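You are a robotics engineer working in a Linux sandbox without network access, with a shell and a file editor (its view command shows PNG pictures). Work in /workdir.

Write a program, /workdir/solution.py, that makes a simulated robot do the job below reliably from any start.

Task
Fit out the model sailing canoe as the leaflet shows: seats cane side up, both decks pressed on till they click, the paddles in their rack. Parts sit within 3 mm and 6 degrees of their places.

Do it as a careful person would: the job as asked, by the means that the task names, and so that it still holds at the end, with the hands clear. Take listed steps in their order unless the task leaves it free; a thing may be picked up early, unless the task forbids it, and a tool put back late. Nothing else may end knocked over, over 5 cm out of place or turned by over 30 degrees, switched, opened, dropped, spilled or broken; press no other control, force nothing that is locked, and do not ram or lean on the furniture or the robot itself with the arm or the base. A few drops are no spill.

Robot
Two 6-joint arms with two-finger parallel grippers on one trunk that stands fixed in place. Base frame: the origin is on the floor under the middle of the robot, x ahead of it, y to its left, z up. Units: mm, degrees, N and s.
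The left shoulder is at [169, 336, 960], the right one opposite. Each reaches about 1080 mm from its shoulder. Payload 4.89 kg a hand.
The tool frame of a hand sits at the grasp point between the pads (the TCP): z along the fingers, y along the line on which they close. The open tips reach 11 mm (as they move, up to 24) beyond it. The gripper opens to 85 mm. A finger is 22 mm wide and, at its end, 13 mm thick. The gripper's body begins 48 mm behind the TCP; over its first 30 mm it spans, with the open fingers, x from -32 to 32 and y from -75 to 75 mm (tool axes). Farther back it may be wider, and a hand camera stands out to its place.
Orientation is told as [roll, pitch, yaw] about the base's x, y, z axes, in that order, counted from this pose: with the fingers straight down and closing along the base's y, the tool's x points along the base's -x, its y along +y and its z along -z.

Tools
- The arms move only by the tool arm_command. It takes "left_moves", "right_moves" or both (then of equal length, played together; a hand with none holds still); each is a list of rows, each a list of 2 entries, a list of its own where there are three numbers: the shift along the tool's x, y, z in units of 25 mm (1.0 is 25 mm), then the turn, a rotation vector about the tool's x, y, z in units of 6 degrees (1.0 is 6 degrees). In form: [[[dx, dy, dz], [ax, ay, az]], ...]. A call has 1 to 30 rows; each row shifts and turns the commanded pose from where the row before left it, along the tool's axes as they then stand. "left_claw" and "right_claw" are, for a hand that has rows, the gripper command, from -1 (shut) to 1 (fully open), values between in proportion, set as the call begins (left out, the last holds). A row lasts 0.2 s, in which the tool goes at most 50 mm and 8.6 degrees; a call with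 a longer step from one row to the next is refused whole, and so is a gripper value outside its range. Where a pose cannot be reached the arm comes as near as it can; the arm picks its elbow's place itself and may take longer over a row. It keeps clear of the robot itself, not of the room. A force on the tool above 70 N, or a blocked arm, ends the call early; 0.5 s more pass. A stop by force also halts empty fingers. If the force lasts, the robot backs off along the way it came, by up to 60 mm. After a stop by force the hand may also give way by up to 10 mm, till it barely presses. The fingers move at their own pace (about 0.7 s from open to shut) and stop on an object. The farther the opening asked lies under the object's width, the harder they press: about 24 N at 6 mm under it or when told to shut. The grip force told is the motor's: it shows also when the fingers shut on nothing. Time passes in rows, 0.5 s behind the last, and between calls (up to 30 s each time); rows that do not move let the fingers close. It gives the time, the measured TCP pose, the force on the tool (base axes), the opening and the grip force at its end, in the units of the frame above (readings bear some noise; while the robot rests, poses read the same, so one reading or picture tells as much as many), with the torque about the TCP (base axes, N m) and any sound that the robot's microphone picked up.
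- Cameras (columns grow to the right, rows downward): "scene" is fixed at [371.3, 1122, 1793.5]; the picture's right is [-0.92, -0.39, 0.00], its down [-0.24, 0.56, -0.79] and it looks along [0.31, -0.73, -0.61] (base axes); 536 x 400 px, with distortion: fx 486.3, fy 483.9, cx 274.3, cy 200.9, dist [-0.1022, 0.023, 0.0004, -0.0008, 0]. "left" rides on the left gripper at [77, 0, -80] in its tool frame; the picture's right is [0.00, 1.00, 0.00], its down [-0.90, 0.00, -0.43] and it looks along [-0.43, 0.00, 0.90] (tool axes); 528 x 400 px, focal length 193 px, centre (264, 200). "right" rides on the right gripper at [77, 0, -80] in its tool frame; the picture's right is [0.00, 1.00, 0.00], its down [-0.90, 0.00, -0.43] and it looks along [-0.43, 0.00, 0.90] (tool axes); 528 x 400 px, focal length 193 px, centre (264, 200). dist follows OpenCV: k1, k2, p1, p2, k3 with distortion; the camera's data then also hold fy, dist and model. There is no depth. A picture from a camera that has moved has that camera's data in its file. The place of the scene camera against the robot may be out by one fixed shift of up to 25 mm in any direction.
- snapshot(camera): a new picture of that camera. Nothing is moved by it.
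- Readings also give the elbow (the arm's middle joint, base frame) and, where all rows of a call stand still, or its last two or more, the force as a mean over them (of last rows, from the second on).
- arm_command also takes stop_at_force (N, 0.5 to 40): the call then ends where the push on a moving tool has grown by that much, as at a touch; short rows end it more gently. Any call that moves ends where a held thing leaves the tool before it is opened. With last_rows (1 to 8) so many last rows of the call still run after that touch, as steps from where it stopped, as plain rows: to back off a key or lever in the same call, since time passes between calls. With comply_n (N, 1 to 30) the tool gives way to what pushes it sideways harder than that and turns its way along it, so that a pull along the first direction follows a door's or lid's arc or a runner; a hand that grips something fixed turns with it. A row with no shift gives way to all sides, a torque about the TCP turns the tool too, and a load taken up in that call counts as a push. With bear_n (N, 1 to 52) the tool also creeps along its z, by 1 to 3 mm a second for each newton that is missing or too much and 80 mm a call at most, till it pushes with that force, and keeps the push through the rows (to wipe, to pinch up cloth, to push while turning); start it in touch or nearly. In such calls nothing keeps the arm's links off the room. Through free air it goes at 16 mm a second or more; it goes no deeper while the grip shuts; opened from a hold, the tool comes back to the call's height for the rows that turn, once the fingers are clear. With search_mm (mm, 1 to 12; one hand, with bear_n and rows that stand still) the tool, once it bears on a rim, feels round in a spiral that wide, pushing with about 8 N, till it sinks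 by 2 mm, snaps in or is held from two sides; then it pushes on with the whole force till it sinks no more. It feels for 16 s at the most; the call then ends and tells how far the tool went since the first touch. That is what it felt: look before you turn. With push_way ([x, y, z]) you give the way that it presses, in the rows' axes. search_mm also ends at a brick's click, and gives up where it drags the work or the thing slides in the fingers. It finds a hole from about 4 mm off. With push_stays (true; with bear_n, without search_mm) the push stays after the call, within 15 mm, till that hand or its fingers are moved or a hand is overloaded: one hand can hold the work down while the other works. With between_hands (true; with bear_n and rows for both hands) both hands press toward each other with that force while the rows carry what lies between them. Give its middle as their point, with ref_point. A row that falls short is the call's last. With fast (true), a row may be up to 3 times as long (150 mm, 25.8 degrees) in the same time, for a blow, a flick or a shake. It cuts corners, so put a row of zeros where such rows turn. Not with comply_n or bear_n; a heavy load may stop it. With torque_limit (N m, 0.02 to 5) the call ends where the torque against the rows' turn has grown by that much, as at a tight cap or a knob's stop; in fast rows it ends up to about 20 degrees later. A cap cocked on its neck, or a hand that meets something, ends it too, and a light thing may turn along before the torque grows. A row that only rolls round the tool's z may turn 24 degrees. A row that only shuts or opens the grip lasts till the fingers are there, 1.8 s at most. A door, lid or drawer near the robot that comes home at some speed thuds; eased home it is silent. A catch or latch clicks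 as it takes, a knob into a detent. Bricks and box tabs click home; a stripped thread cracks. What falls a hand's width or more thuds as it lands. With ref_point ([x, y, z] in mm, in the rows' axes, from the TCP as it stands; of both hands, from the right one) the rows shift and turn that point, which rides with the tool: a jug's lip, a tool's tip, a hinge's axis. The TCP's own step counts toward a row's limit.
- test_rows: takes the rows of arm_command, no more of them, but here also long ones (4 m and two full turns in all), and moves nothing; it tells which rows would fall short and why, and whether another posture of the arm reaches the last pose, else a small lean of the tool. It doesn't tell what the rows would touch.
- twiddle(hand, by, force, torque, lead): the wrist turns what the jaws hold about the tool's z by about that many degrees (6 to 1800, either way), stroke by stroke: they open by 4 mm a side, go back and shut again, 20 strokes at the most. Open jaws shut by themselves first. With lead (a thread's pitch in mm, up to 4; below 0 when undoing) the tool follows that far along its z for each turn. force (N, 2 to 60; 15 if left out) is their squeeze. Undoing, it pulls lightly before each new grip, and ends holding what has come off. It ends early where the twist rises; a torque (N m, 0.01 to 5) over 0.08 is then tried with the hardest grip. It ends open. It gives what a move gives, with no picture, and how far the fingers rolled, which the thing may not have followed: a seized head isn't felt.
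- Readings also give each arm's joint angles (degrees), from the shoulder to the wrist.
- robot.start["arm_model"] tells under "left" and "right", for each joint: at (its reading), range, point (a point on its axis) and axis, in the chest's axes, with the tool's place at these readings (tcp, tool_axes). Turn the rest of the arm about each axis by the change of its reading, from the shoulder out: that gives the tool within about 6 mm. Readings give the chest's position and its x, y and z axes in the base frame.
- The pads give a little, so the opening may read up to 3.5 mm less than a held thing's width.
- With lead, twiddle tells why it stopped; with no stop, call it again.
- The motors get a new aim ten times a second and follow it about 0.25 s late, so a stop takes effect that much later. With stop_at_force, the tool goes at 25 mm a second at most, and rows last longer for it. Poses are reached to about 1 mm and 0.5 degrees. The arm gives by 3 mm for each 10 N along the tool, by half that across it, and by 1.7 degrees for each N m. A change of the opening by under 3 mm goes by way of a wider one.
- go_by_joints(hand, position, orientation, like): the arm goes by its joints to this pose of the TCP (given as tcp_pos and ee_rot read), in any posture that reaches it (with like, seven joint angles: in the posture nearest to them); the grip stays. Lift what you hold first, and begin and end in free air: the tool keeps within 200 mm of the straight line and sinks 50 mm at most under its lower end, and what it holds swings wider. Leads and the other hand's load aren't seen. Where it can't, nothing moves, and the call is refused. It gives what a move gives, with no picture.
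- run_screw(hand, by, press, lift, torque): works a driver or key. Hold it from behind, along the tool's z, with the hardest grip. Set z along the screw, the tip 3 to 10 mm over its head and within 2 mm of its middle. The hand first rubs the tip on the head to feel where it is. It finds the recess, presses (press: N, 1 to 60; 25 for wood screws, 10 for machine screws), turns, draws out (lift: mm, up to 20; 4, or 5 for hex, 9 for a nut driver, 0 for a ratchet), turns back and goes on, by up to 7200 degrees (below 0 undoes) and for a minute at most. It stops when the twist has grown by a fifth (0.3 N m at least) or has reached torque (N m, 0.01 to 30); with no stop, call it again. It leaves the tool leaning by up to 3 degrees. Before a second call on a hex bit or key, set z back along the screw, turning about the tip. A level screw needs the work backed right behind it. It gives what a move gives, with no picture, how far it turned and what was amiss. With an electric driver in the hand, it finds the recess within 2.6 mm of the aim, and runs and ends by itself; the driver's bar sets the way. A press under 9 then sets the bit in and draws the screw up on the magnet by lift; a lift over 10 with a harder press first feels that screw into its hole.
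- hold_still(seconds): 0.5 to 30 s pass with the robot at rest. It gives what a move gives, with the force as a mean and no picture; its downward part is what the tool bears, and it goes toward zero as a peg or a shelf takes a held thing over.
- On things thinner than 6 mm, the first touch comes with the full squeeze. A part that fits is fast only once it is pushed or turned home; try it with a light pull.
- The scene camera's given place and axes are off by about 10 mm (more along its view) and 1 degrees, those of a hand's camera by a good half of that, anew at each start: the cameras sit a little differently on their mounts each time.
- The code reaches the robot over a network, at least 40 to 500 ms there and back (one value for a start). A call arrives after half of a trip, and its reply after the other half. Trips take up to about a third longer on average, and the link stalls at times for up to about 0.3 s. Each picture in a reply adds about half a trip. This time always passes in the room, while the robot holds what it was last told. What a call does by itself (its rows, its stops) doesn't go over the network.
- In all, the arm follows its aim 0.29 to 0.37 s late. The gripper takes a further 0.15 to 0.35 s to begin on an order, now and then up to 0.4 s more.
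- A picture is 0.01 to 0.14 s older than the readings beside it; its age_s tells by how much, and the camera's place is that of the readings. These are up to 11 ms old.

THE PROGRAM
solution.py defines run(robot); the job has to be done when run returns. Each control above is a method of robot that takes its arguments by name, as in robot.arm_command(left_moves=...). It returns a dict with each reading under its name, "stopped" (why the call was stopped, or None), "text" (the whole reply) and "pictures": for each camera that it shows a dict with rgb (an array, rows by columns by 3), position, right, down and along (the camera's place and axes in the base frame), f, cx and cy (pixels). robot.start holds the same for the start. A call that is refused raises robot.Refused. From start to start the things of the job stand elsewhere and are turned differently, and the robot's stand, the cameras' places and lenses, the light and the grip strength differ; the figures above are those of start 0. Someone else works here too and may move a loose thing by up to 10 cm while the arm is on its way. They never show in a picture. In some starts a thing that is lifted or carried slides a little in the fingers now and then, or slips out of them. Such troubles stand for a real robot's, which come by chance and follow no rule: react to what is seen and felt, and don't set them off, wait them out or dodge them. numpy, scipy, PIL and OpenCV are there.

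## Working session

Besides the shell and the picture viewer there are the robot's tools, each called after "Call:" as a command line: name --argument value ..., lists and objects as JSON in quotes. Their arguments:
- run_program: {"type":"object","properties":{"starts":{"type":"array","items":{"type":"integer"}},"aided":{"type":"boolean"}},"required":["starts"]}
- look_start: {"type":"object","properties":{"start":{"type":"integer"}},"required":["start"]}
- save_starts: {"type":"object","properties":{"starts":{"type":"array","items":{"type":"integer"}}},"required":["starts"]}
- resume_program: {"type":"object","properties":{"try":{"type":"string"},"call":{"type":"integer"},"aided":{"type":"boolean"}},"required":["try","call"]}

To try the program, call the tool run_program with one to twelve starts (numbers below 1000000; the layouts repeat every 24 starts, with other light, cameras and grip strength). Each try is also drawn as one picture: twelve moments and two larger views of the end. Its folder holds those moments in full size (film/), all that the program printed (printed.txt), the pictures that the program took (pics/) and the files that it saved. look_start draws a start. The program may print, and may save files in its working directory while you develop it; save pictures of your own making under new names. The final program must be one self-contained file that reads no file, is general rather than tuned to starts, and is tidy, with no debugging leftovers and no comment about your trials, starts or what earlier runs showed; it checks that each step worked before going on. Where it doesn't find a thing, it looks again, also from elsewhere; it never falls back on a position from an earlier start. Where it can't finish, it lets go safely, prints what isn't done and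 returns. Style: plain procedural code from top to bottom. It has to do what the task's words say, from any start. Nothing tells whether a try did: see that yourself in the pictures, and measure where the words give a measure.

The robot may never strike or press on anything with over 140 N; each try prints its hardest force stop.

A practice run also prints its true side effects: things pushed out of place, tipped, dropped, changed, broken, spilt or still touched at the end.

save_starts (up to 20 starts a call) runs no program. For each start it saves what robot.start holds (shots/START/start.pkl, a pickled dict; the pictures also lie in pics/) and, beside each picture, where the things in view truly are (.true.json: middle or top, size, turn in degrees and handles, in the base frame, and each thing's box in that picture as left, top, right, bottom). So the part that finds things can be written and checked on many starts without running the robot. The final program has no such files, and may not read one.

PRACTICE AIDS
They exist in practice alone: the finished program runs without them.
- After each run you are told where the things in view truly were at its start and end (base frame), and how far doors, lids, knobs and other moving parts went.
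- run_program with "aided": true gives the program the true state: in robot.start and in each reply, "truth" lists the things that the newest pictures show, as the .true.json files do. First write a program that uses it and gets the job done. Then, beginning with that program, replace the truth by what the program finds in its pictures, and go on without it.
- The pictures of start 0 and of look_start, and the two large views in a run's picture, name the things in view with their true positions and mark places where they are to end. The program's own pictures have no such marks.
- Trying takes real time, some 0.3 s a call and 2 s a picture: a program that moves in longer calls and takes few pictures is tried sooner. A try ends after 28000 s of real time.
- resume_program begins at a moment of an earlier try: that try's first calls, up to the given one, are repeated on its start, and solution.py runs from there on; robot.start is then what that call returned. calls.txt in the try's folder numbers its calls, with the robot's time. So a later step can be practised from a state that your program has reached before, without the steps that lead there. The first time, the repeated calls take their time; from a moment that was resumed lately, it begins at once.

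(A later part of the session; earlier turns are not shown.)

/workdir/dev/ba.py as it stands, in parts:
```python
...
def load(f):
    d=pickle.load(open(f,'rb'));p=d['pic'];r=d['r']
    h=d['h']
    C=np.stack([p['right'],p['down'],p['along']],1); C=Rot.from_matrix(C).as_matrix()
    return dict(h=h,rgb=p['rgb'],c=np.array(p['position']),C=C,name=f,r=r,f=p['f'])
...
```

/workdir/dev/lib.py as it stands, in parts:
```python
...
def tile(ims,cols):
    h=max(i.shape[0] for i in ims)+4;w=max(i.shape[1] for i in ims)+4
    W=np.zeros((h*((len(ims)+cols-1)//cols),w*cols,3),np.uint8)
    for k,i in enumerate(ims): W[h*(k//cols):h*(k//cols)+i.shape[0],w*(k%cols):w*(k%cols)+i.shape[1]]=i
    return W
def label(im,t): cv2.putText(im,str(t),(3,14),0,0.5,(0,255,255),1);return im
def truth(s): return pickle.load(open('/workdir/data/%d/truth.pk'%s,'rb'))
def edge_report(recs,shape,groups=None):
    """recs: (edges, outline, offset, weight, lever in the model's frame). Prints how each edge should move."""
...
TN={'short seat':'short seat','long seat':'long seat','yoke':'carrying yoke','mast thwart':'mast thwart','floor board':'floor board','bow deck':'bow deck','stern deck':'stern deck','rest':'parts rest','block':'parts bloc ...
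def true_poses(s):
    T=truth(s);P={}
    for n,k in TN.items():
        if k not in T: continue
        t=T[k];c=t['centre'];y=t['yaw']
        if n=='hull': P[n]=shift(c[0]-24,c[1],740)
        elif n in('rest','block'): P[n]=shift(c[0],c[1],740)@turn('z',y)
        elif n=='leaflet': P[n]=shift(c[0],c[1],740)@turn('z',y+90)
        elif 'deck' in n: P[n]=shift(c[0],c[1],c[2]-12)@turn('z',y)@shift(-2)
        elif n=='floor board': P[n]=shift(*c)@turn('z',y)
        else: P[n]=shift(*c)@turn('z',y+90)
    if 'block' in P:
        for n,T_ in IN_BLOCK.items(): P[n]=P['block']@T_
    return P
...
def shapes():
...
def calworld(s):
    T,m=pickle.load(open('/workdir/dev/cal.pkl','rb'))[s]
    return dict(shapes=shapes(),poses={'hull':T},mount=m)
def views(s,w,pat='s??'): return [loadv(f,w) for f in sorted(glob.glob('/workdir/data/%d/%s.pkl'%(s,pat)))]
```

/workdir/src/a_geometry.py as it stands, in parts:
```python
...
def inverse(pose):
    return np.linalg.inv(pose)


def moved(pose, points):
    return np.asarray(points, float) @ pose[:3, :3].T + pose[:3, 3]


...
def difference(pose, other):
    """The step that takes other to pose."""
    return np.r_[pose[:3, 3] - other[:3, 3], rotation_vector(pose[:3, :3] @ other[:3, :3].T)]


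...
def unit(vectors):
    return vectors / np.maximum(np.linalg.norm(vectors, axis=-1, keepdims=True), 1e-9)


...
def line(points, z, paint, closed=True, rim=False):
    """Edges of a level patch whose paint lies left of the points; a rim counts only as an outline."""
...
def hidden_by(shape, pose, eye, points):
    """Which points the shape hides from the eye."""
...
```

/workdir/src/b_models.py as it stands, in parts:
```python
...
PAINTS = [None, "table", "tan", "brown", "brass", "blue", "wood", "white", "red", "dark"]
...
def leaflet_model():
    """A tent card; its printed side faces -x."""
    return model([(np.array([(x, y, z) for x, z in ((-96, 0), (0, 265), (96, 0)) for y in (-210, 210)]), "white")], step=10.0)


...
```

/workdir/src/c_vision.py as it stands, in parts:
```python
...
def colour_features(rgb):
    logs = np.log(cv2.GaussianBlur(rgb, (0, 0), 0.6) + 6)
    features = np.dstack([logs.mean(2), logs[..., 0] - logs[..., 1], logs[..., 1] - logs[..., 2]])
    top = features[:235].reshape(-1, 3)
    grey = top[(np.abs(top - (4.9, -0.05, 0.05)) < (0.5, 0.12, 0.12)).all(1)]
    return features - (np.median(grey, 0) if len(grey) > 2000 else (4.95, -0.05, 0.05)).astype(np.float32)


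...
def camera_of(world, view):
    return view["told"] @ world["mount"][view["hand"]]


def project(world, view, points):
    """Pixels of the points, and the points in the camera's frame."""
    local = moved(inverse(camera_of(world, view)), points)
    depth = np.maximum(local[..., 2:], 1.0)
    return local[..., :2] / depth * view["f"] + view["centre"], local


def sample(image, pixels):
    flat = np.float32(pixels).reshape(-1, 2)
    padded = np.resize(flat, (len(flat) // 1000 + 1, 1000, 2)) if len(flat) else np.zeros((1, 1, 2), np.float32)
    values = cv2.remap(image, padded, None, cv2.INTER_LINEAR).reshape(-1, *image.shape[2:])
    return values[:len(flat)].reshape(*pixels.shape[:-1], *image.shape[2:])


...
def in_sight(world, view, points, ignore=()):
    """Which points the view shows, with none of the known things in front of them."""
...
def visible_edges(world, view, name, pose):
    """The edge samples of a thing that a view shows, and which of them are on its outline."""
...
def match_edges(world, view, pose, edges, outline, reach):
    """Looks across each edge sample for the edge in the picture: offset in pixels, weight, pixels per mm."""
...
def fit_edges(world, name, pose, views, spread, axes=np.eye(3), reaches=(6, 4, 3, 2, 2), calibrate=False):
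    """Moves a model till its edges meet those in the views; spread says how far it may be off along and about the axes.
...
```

View /tmp/a.png

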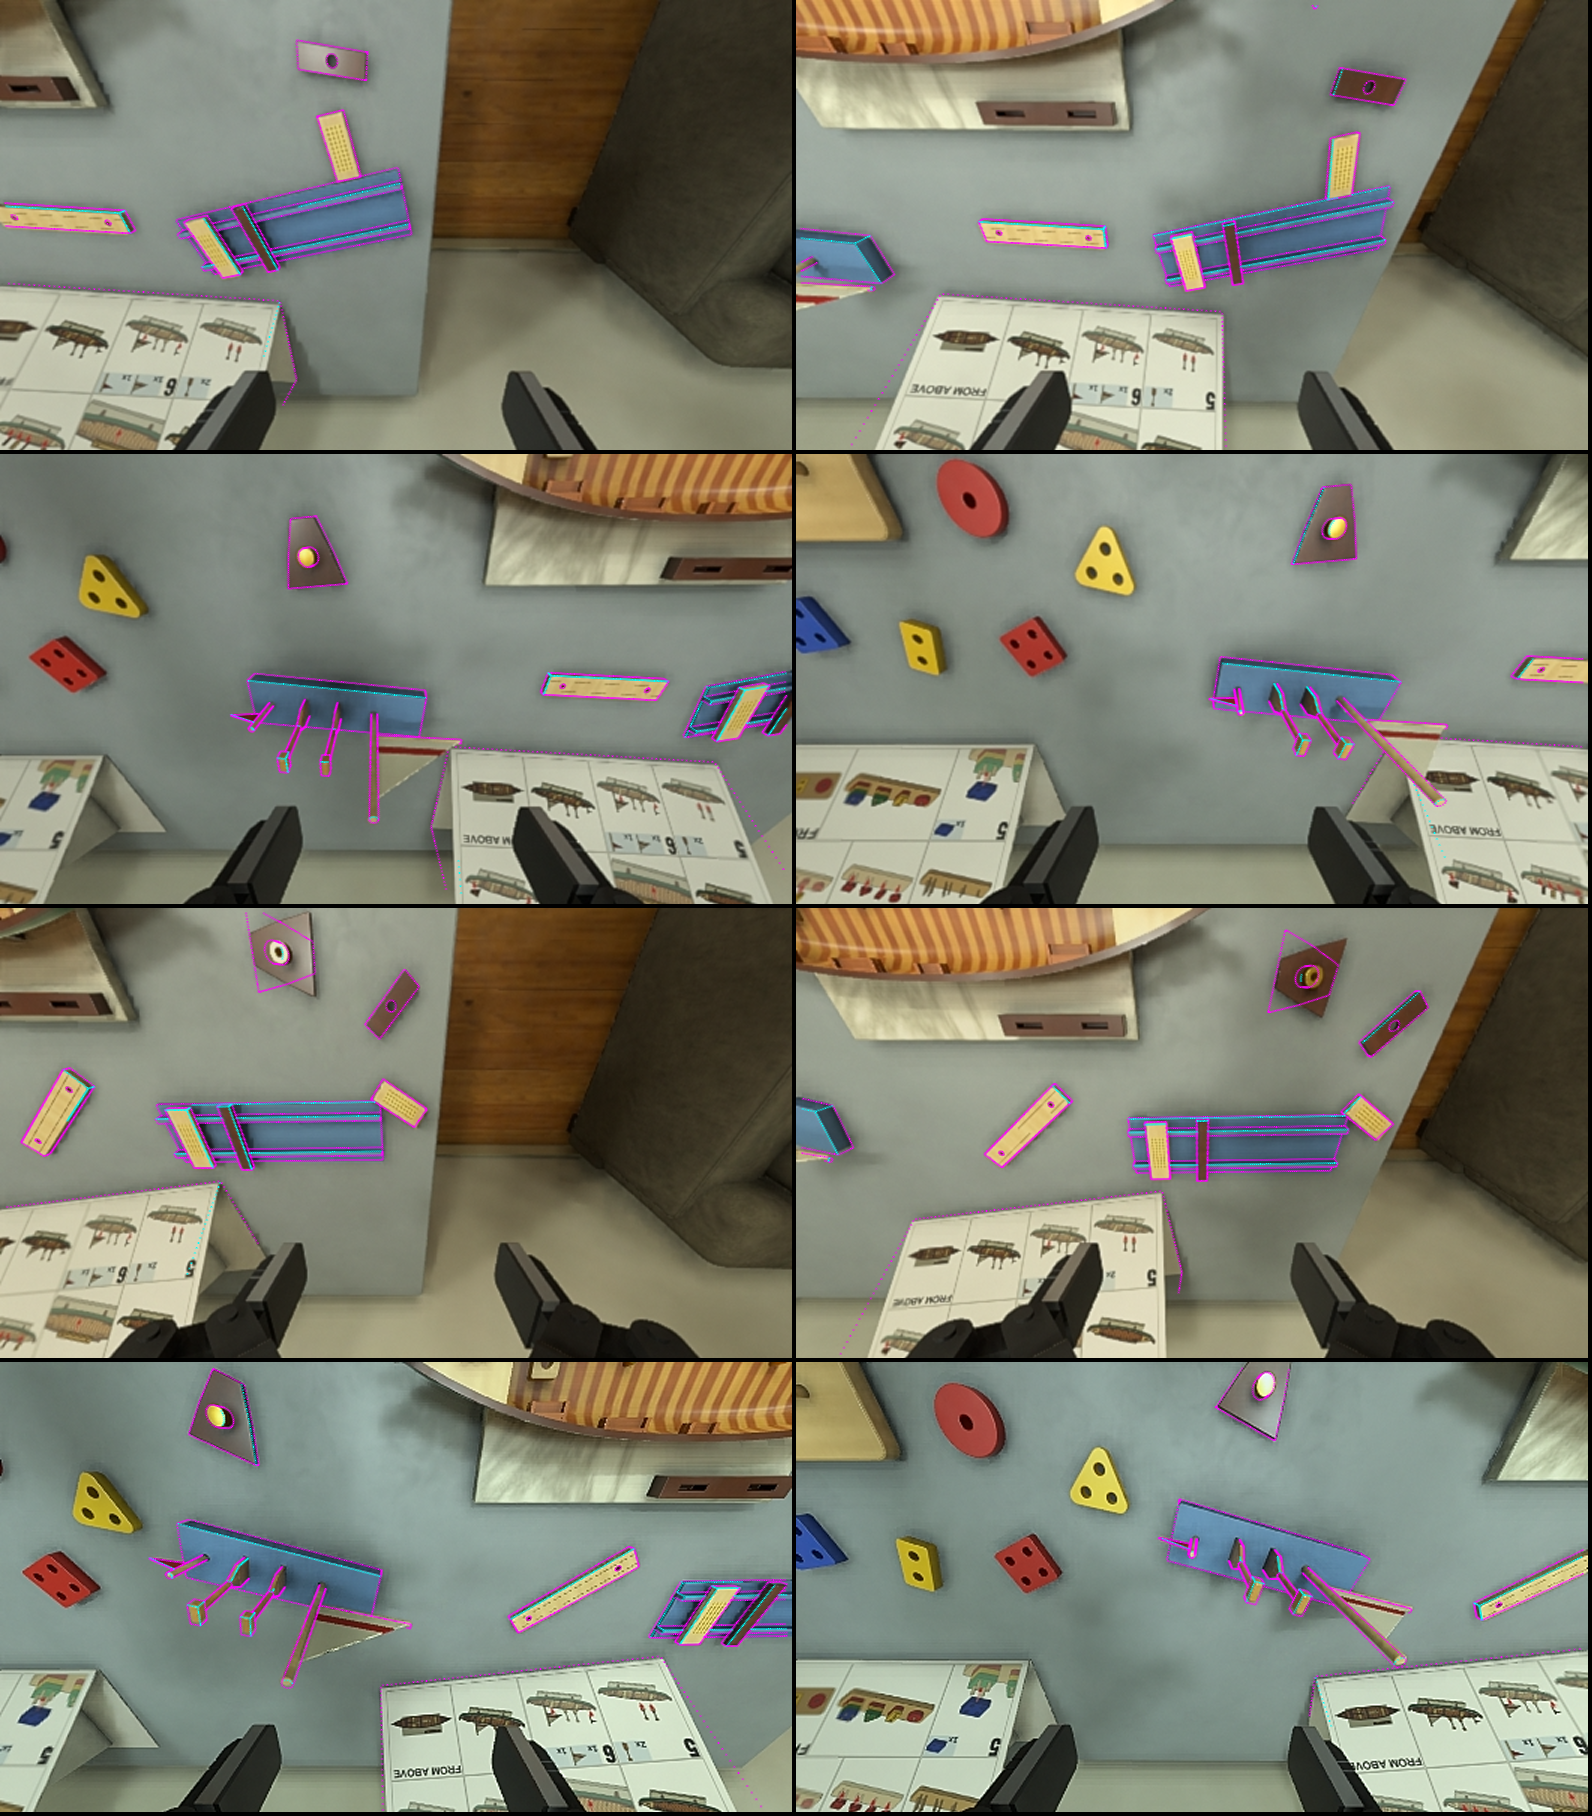

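```bash
cd /workdir/dev && sed -i "s/elif 'deck' in n: P\[n\]=shift(c\[0\],c\[1\],c\[2\]-12)@turn('z',y)@shift(-2)/elif 'deck' in n: P[n]=shift(c[0],c[1],c[2]-12)@turn('z',y+180*('stern' in n))@shift(-2)/" lib.py && sed -i 's/((-96, 0), (0, 265), (96, 0))/((-96, 0), (35, 265), (96, 0))/' ../src/b_models.py && cat > c4.py <<'EOF'
from lib import *
from multiprocessing import Pool
cv2.setNumThreads(1);shapes()
def one(s):
    w=calworld(s);P=true_poses(s);P['hull']=w['poses']['hull'];w['poses']=P;V=views(s,w)+views(s,w,'c??');T=truth(s)
    P0=dict(P);out={};recs={};col=[]
    for n in P:
        if n=='hull': continue
        tilted=n in TN and T[TN[n]].get('tilt',0)>1
        P[n],q=fit_edges(w,n,P[n],V,[3,3,3,20,20,3] if tilted else [3,3,2,2,2,3],reaches=(6,4,3,3,2,2) if tilted or n=='leaflet' else (3,2,2))
        out[n]=np.r_[difference(inverse(P0[n])@P[n],np.eye(4)),q,tilted]
        recs[n]=[]
        for v in V:
            e,o=visible_edges(w,v,n,P[n]);off,wt,lv,_=match_edges(w,v,P[n],e,o,3 if n!='leaflet' else 10);recs[n].append((e,o,off,wt,lv@P[n][:3,:3]))
    rng=np.random.default_rng(s)
    for v in V:
        F=colour_features(v['rgb']);eye=camera_of(w,v)[:3,3]
        g=cv2.dilate(np.linalg.norm(np.dstack([cv2.Sobel(v['rgb'],-1,1,0),cv2.Sobel(v['rgb'],-1,0,1)]),axis=2),np.ones((2,2)))
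        for n in P:
            f=w['shapes'][n]['faces'];f=f[rng.random(len(f))<min(1,600/len(f))];X=moved(P[n],f[:,:3]);c=((f[:,3:6]@P[n][:3,:3].T)*unit(eye-X)).sum(1)
            k=(c>0.45)&in_sight(w,v,X,[n])&~hidden_by(w['shapes'][n],P[n],eye,X)&(np.linalg.norm(X-eye,axis=1)<480)
            px=project(w,v,X[k])[0]
            col+=[(n,PAINTS[int(p)],*x,gg) for p,x,gg in zip(f[k,7],sample(F,px),sample(g,px))]
        X=np.c_[rng.uniform(620,1100,600),rng.uniform(-450,P['hull'][1,3]+420,600),np.full(600,740.)];k=in_sight(w,v,X);px=project(w,v,X[k])[0]
        col+=[('table','table',*x,gg) for x,gg in zip(sample(F,px),sample(g,px))]
    return P,out,recs,(np.array([c[0]+'/'+c[1] for c in col]),np.float32([c[2:] for c in col]))
with Pool(2) as p: R=p.map(one,range(24))
pickle.dump([r[0] for r in R],open('poses.pkl','wb'))
pickle.dump([r[3] for r in R],open('/tmp/col.pkl','wb'));pickle.dump([r[2] for r in R],open('/tmp/recs.pkl','wb'))
for n in R[0][1]:
    D=np.array([r[1][n] for r in R]);F=D[D[:,7]==0]
    print(n,F[:,:7].mean(0),F[:,:7].std(0),'minq %.2f'%F[:,6].min(),[(s,d[3:5].round(),round(d[6],2)) for s,d in enumerate(D) if d[7]])
EOF
export OMP_NUM_THREADS=1 OPENBLAS_NUM_THREADS=1; time python3 c4.py
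```

```text
short seat [ 0.01  0.2   0.22 -0.06 -0.18  0.25  0.84] [0.3  0.47 0.63 0.7  0.71 0.49 0.05] minq 0.71 [(0, array([23.,  1.]), np.float64(0.91)), (5, array([-3., -4.]), np.float64(0.83)), (6, array([ 9., -5.]), np.float64(0.82)), (8, array([ 2., -6.]), np.float64(0.84)), (9, array([14., 23.]), np.float64(0.87)), (11, array([14., 11.]), np.float64(0.6)), (13, array([-17.,   1.]), np.float64(0.83)), (15, array([11., 12.]), np.float64(0.86)), (19, array([  4., -18.]), np.float64(0.73))]
long seat [ 0.21  0.06  0.29 -0.21  0.5   0.04  0.82] [0.44 0.4  0.35 0.61 0.15 0.31 0.04] minq 0.75 []
yoke [ 0.25  0.19 -0.05 -2.54  0.92  0.6   0.81] [0.49 0.37 0.37 1.01 0.21 0.4  0.04] minq 0.70 []
mast thwart [-0.05  0.13  0.18  0.11  0.02 -0.12  0.89] [0.34 0.41 0.33 1.92 0.85 0.59 0.05] minq 0.76 [(7, array([ -6., -16.]), np.float64(0.93)), (14, array([40., -0.]), np.float64(0.9)), (18, array([26., 15.]), np.float64(0.86)), (22, array([-5., -6.]), np.float64(0.9))]
floor board [ 0.05 -0.08  0.77  0.02 -0.    0.    0.92] [0.4  0.29 0.35 0.43 0.11 0.28 0.02] minq 0.86 []
bow deck [ 0.11 -0.03  1.45 -0.08  0.08  0.03  0.81] [0.45 0.54 0.32 0.45 0.32 0.33 0.03] minq 0.76 []
stern deck [ 0.04  0.08  1.38  0.1   0.02 -0.03  0.86] [0.4  0.53 0.41 0.42 0.43 0.36 0.04] minq 0.74 []
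rest [ 0.09 -0.2   1.31  0.5  -0.01 -0.06  0.82] [0.41 0.41 0.45 0.25 0.09 0.3  0.03] minq 0.77 []
block [ 0.5   0.34  0.17 -0.15  0.17  0.18  0.91] [0.34 0.38 0.43 0.21 0.06 0.32 0.02] minq 0.87 []
leaflet [-0.67 -0.19  0.12 -0.02  3.73  0.07  0.92] [0.37 0.47 0.39 0.06 0.14 0.32 0.02] minq 0.87 []
mast [-0.63  0.22 -0.36 -0.2  -0.06 -0.07  0.88] [0.35 0.51 0.53 0.07 0.06 0.39 0.04] minq 0.77 []
first paddle [-0.16 -0.33 -0.6  -0.13 -0.02 -0.89  0.82] [0.34 0.42 0.29 0.18 0.14 0.71 0.03] minq 0.76 []
second paddle [ 0.08 -0.25 -0.78 -0.04 -0.12 -0.81  0.82] [0.57 0.51 0.51 0.25 0.24 0.85 0.03] minq 0.76 []
pennant [-0.65  0.1  -0.63  0.28 -0.02  0.15  0.91] [0.54 0.6  0.43 0.25 0.25 0.54 0.03] minq 0.86 []
real	2m53.428s
user	5m36.410s
sys	0m1.748s
```

```bash
cd /workdir/dev && cat > c5.py <<'EOF'
from lib import *
C=pickle.load(open('/tmp/col.pkl','rb'));N=np.concatenate([c[0] for c in C]);X=np.concatenate([c[1] for c in C])
ims=[]
grp={'table':['table/table'],'tan flat':['short seat/tan','long seat/tan','floor board/tan'],'brown':['yoke/brown','mast thwart/brown','bow deck/brown','stern deck/brown'],'brass':['bow deck/brass','stern deck/brass'],'blue':['rest/blue','block/blue'],'paddle':['first paddle/wood','second paddle/wood'],'mast':['mast/tan','pennant/tan'],'hullwood':['hull/wood'],'hulltan':['hull/tan'],'white':['leaflet/white'],'marble':['hull/white'],'red':['pennant/red']}
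D={}
for g,ks in grp.items():
    x=X[np.isin(N,ks)];x=x[x[:,3]<np.percentile(x[:,3],75 if g not in('table','hullwood','blue') else 93)][:,:3];D[g]=x
    im=[]
    for i,j,ri,rj in((1,0,(-.6,1.7),(-2.3,.8)),(1,2,(-.6,1.7),(-.7,1.7))):
        h=np.histogram2d(x[:,j],x[:,i],(195,195),(rj,ri))[0][::-1];h=np.uint8(255*np.log1p(h)/np.log1p(h.max()));h=cv2.applyColorMap(h,cv2.COLORMAP_INFERNO)
        for t in np.arange(-2,2,.5):
            cv2.line(h,(int((t-ri[0])/(ri[1]-ri[0])*195),0),(int((t-ri[0])/(ri[1]-ri[0])*195),195),(255,255,255) if t==0 else (60,60,60));yy=int(195-(t-rj[0])/(rj[1]-rj[0])*195);cv2.line(h,(0,yy),(195,yy),(255,255,255) if t==0 else (60,60,60))
        im.append(h)
    ims.append(label(np.hstack(im),g))
pickle.dump(D,open('/tmp/D.pkl','wb'))
cv2.imwrite('/tmp/a.png',tile(ims,4))
recs=pickle.load(open('/tmp/recs.pkl','rb'))
import io,contextlib
for n in ('rest','bow deck'):
    b=io.StringIO()
    with contextlib.redirect_stdout(b): edge_report([x for r in recs for x in r[n]],None)
    print(n);print('\n'.join(l for l in b.getvalue().split('\n') if l and int(l.split(' n ')[1].split()[0])>(4000 if n=='rest' else 500)))
EOF
python3 c5.py
```

```text
rest
2 out at [ 14. -40.   0.] n 20131 frac 1.00 move [-0.   -0.06  0.18] bias -0.01 mad 0.15 w 0.72
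3 out at [140.    0.1   0. ] n 4572 frac 1.00 move [0.14 0.   0.11] bias 0.04 mad 0.13 w 0.80
6 cre at [ 16.2 -40.    4. ] n 16120 frac 1.00 move [ 0.   -0.18  0.85] bias 0.17 mad 0.41 w 0.29
11 out at [-2. 40.  4.] n 9591 frac 1.00 move [-0.    0.39  0.02] bias 0.14 mad 0.20 w 0.63
14 out at [  1.6 -27.    4. ] n 16469 frac 1.00 move [0.   0.39 1.31] bias -0.56 mad 0.26 w 0.29
18 cre at [ -3.6 -27.   16. ] n 12763 frac 1.00 move [-0.    0.26 -1.23] bias -0.32 mad 0.16 w 0.32
23 out at [ -3.2 -21.   16. ] n 14279 frac 1.00 move [ 0.   -0.34 -0.77] bias -0.45 mad 0.23 w 0.33
26 out at [-5.8 21.   4. ] n 14265 frac 1.00 move [0.   0.29 1.13] bias -0.47 mad 0.20 w 0.30
30 cre at [-6.6 21.  16. ] n 13707 frac 0.99 move [-0.    0.07 -1.3 ] bias -0.40 mad 0.18 w 0.32
35 out at [-6.2 27.  16. ] n 14153 frac 1.00 move [ 0.    0.92 -2.4 ] bias -0.42 mad 0.77 w 0.56
bow deck
0 out at [30.  -0.1  0. ] n 910 frac 1.00 move [-0.1   0.   -0.08] bias -0.05 mad 0.14 w 0.68
3 out at [30.   0.1  6. ] n 922 frac 1.00 move [-0.28 -0.    0.36] bias -0.02 mad 0.18 w 0.69
3 cre at [30. -0.  6.] n 625 frac 1.00 move [ 0.08 -0.    0.22] bias -0.00 mad 0.30 w 0.29
4 out at [-26.    0.4   0. ] n 2505 frac 1.00 move [ 0.06  0.   -0.08] bias -0.00 mad 0.14 w 0.60
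7 out at [-26.  -1.   6.] n 2528 frac 1.00 move [0.19 0.   0.12] bias -0.06 mad 0.14 w 0.72
7 cre at [-26.    0.6   6. ] n 1791 frac 1.00 move [ 0.58  0.   -0.21] bias 0.26 mad 0.21 w 0.28
8 out at [-12.  -26.6   0. ] n 1539 frac 1.00 move [-0.03  0.09  0.03] bias -0.04 mad 0.14 w 0.64
10 out at [-12.4 -26.8   6. ] n 1010 frac 1.00 move [-0.07  0.22  0.24] bias -0.05 mad 0.14 w 0.69
10 cre at [-12.1 -26.7   6. ] n 1212 frac 1.00 move [-0.15  0.49 -0.07] bias 0.22 mad 0.24 w 0.28
11 out at [ 15.7 -17.1   0. ] n 1394 frac 1.00 move [-0.05  0.13 -0.1 ] bias -0.04 mad 0.13 w 0.65
12 out at [ 16.6 -16.7   6. ] n 932 frac 1.00 move [-0.07  0.18  0.18] bias -0.06 mad 0.14 w 0.67
12 cre at [ 15.5 -17.1   6. ] n 1110 frac 1.00 move [-0.21  0.54 -0.19] bias 0.20 mad 0.25 w 0.29
13 out at [-12.   26.6   0. ] n 1003 frac 1.00 move [-0.03 -0.1   0.02] bias -0.06 mad 0.15 w 0.65
14 out at [15.8 17.   0. ] n 1049 frac 1.00 move [-0.04 -0.09  0.  ] bias -0.04 mad 0.14 w 0.66
15 out at [16.2 16.9  6. ] n 1331 frac 1.00 move [-0.07 -0.18  0.16] bias -0.07 mad 0.15 w 0.73
15 cre at [16. 17.  6.] n 643 frac 1.00 move [-0.26 -0.68 -0.29] bias -0.15 mad 0.20 w 0.28
16 out at [-12.5  26.8   6. ] n 1349 frac 1.00 move [-0.05 -0.17  0.13] bias -0.06 mad 0.14 w 0.71
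16 cre at [-12.   26.6   6. ] n 608 frac 1.00 move [-0.26 -0.85 -0.42] bias -0.15 mad 0.19 w 0.28
```

View /tmp/a.png

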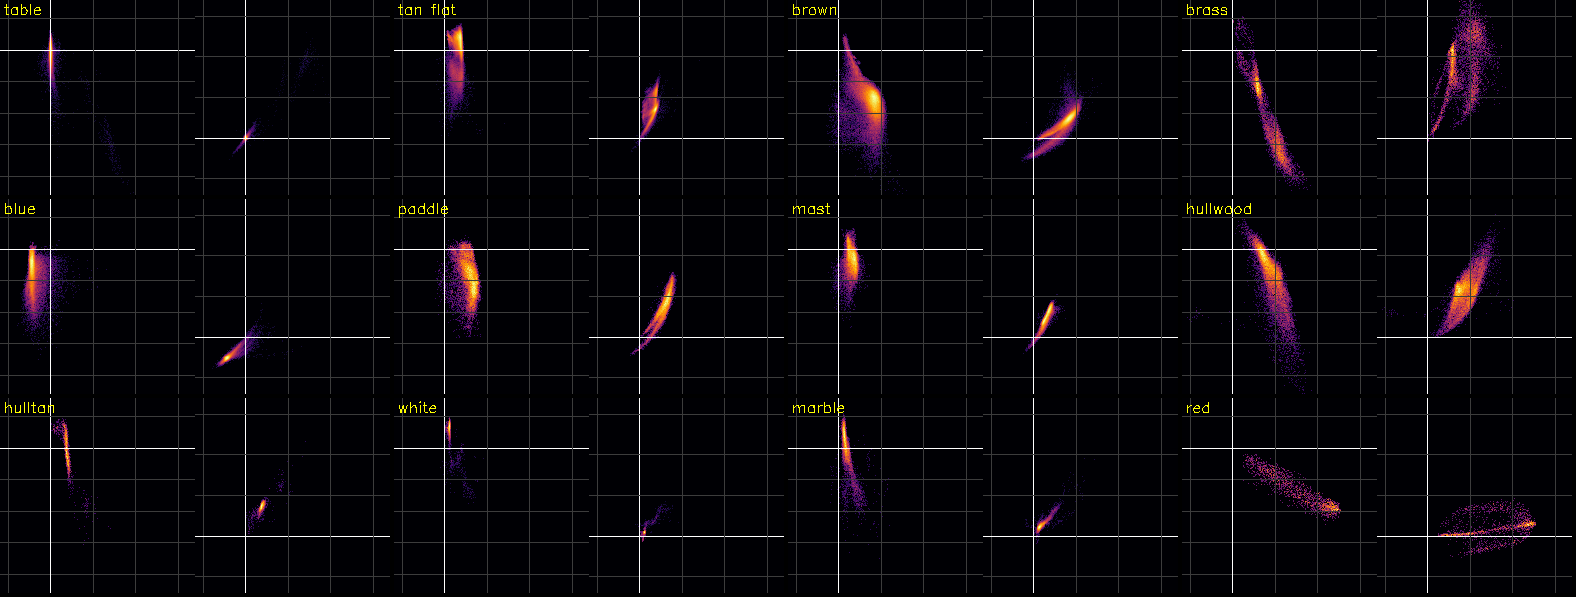

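```bash
cd /workdir/dev && cat > c6.py <<'EOF'
from lib import *
D=pickle.load(open('/tmp/D.pkl','rb'));rng=np.random.default_rng(0)
def gmm(x,k):
    x=x[rng.choice(len(x),min(len(x),20000),replace=False)].astype(float)
    o=np.argsort(x[:,1]+x[:,2]-x[:,0]*.5);m=np.array([x[c].mean(0) for c in np.array_split(o,k)]);s=np.tile(x.std(0),(k,1));p=np.ones(k)/k
    for _ in range(80):
        l=p*np.exp(-(((x[:,None]-m)/s)**2).sum(2)/2)/s.prod(1);r=l/(l.sum(1,keepdims=True)+0.5)
        n=r.sum(0);m=r.T@x/n[:,None];s=np.sqrt(np.einsum('nk,nkd->kd',r,(x[:,None]-m)**2)/n[:,None]+np.array([.05,.012,.012])**2);p=n/n.sum()
    return p,m,s
for g,k in(('table',1),('tan flat',3),('brown',4),('brass',3),('blue',2),('paddle',2),('mast',1),('hullwood',2),('white',1),('marble',2),('red',2)):
    p,m,s=gmm(D[g],k)
    for a in zip(p,m,s): print(g,'%.2f'%a[0],a[1],a[2])
EOF
python3 c6.py
```

```text
table 1.00 [-0.03 -0.    0.  ] [0.12 0.01 0.02]
tan flat 0.27 [-0.11  0.13  0.28] [0.31 0.05 0.1 ]
tan flat 0.52 [0.17 0.17 0.35] [0.1  0.02 0.04]
tan flat 0.21 [0.06 0.18 0.54] [0.11 0.02 0.06]
brown 0.14 [-0.53  0.2   0.03] [0.34 0.07 0.06]
brown 0.21 [-0.79  0.34  0.15] [0.21 0.04 0.04]
brown 0.45 [-0.8   0.41  0.24] [0.12 0.03 0.03]
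brown 0.19 [-0.96  0.47  0.31] [0.18 0.03 0.05]
brass 0.39 [-0.56  0.29  0.87] [0.17 0.04 0.19]
brass 0.33 [-1.35  0.48  0.85] [0.18 0.06 0.38]
brass 0.28 [-1.72  0.59  1.18] [0.14 0.06 0.24]
blue 0.85 [-0.35 -0.22 -0.26] [0.23 0.03 0.02]
blue 0.15 [-0.5  -0.11 -0.17] [0.28 0.05 0.05]
paddle 0.40 [-0.35  0.23  0.26] [0.28 0.05 0.1 ]
paddle 0.60 [-0.53  0.33  0.49] [0.24 0.03 0.1 ]
mast 1.00 [-0.16  0.15  0.25] [0.19 0.04 0.09]
hullwood 0.53 [-0.15  0.37  0.47] [0.17 0.06 0.14]
hullwood 0.47 [-0.63  0.52  0.65] [0.27 0.07 0.15]
white 1.00 [0.32 0.05 0.04] [0.09 0.02 0.03]
marble 0.81 [0.1  0.07 0.12] [0.19 0.02 0.03]
marble 0.19 [-0.53  0.16  0.21] [0.24 0.06 0.06]
red 0.49 [-0.46  0.51  0.04] [0.17 0.19 0.14]
red 0.51 [-0.91  1.07  0.16] [0.1  0.13 0.11]
```

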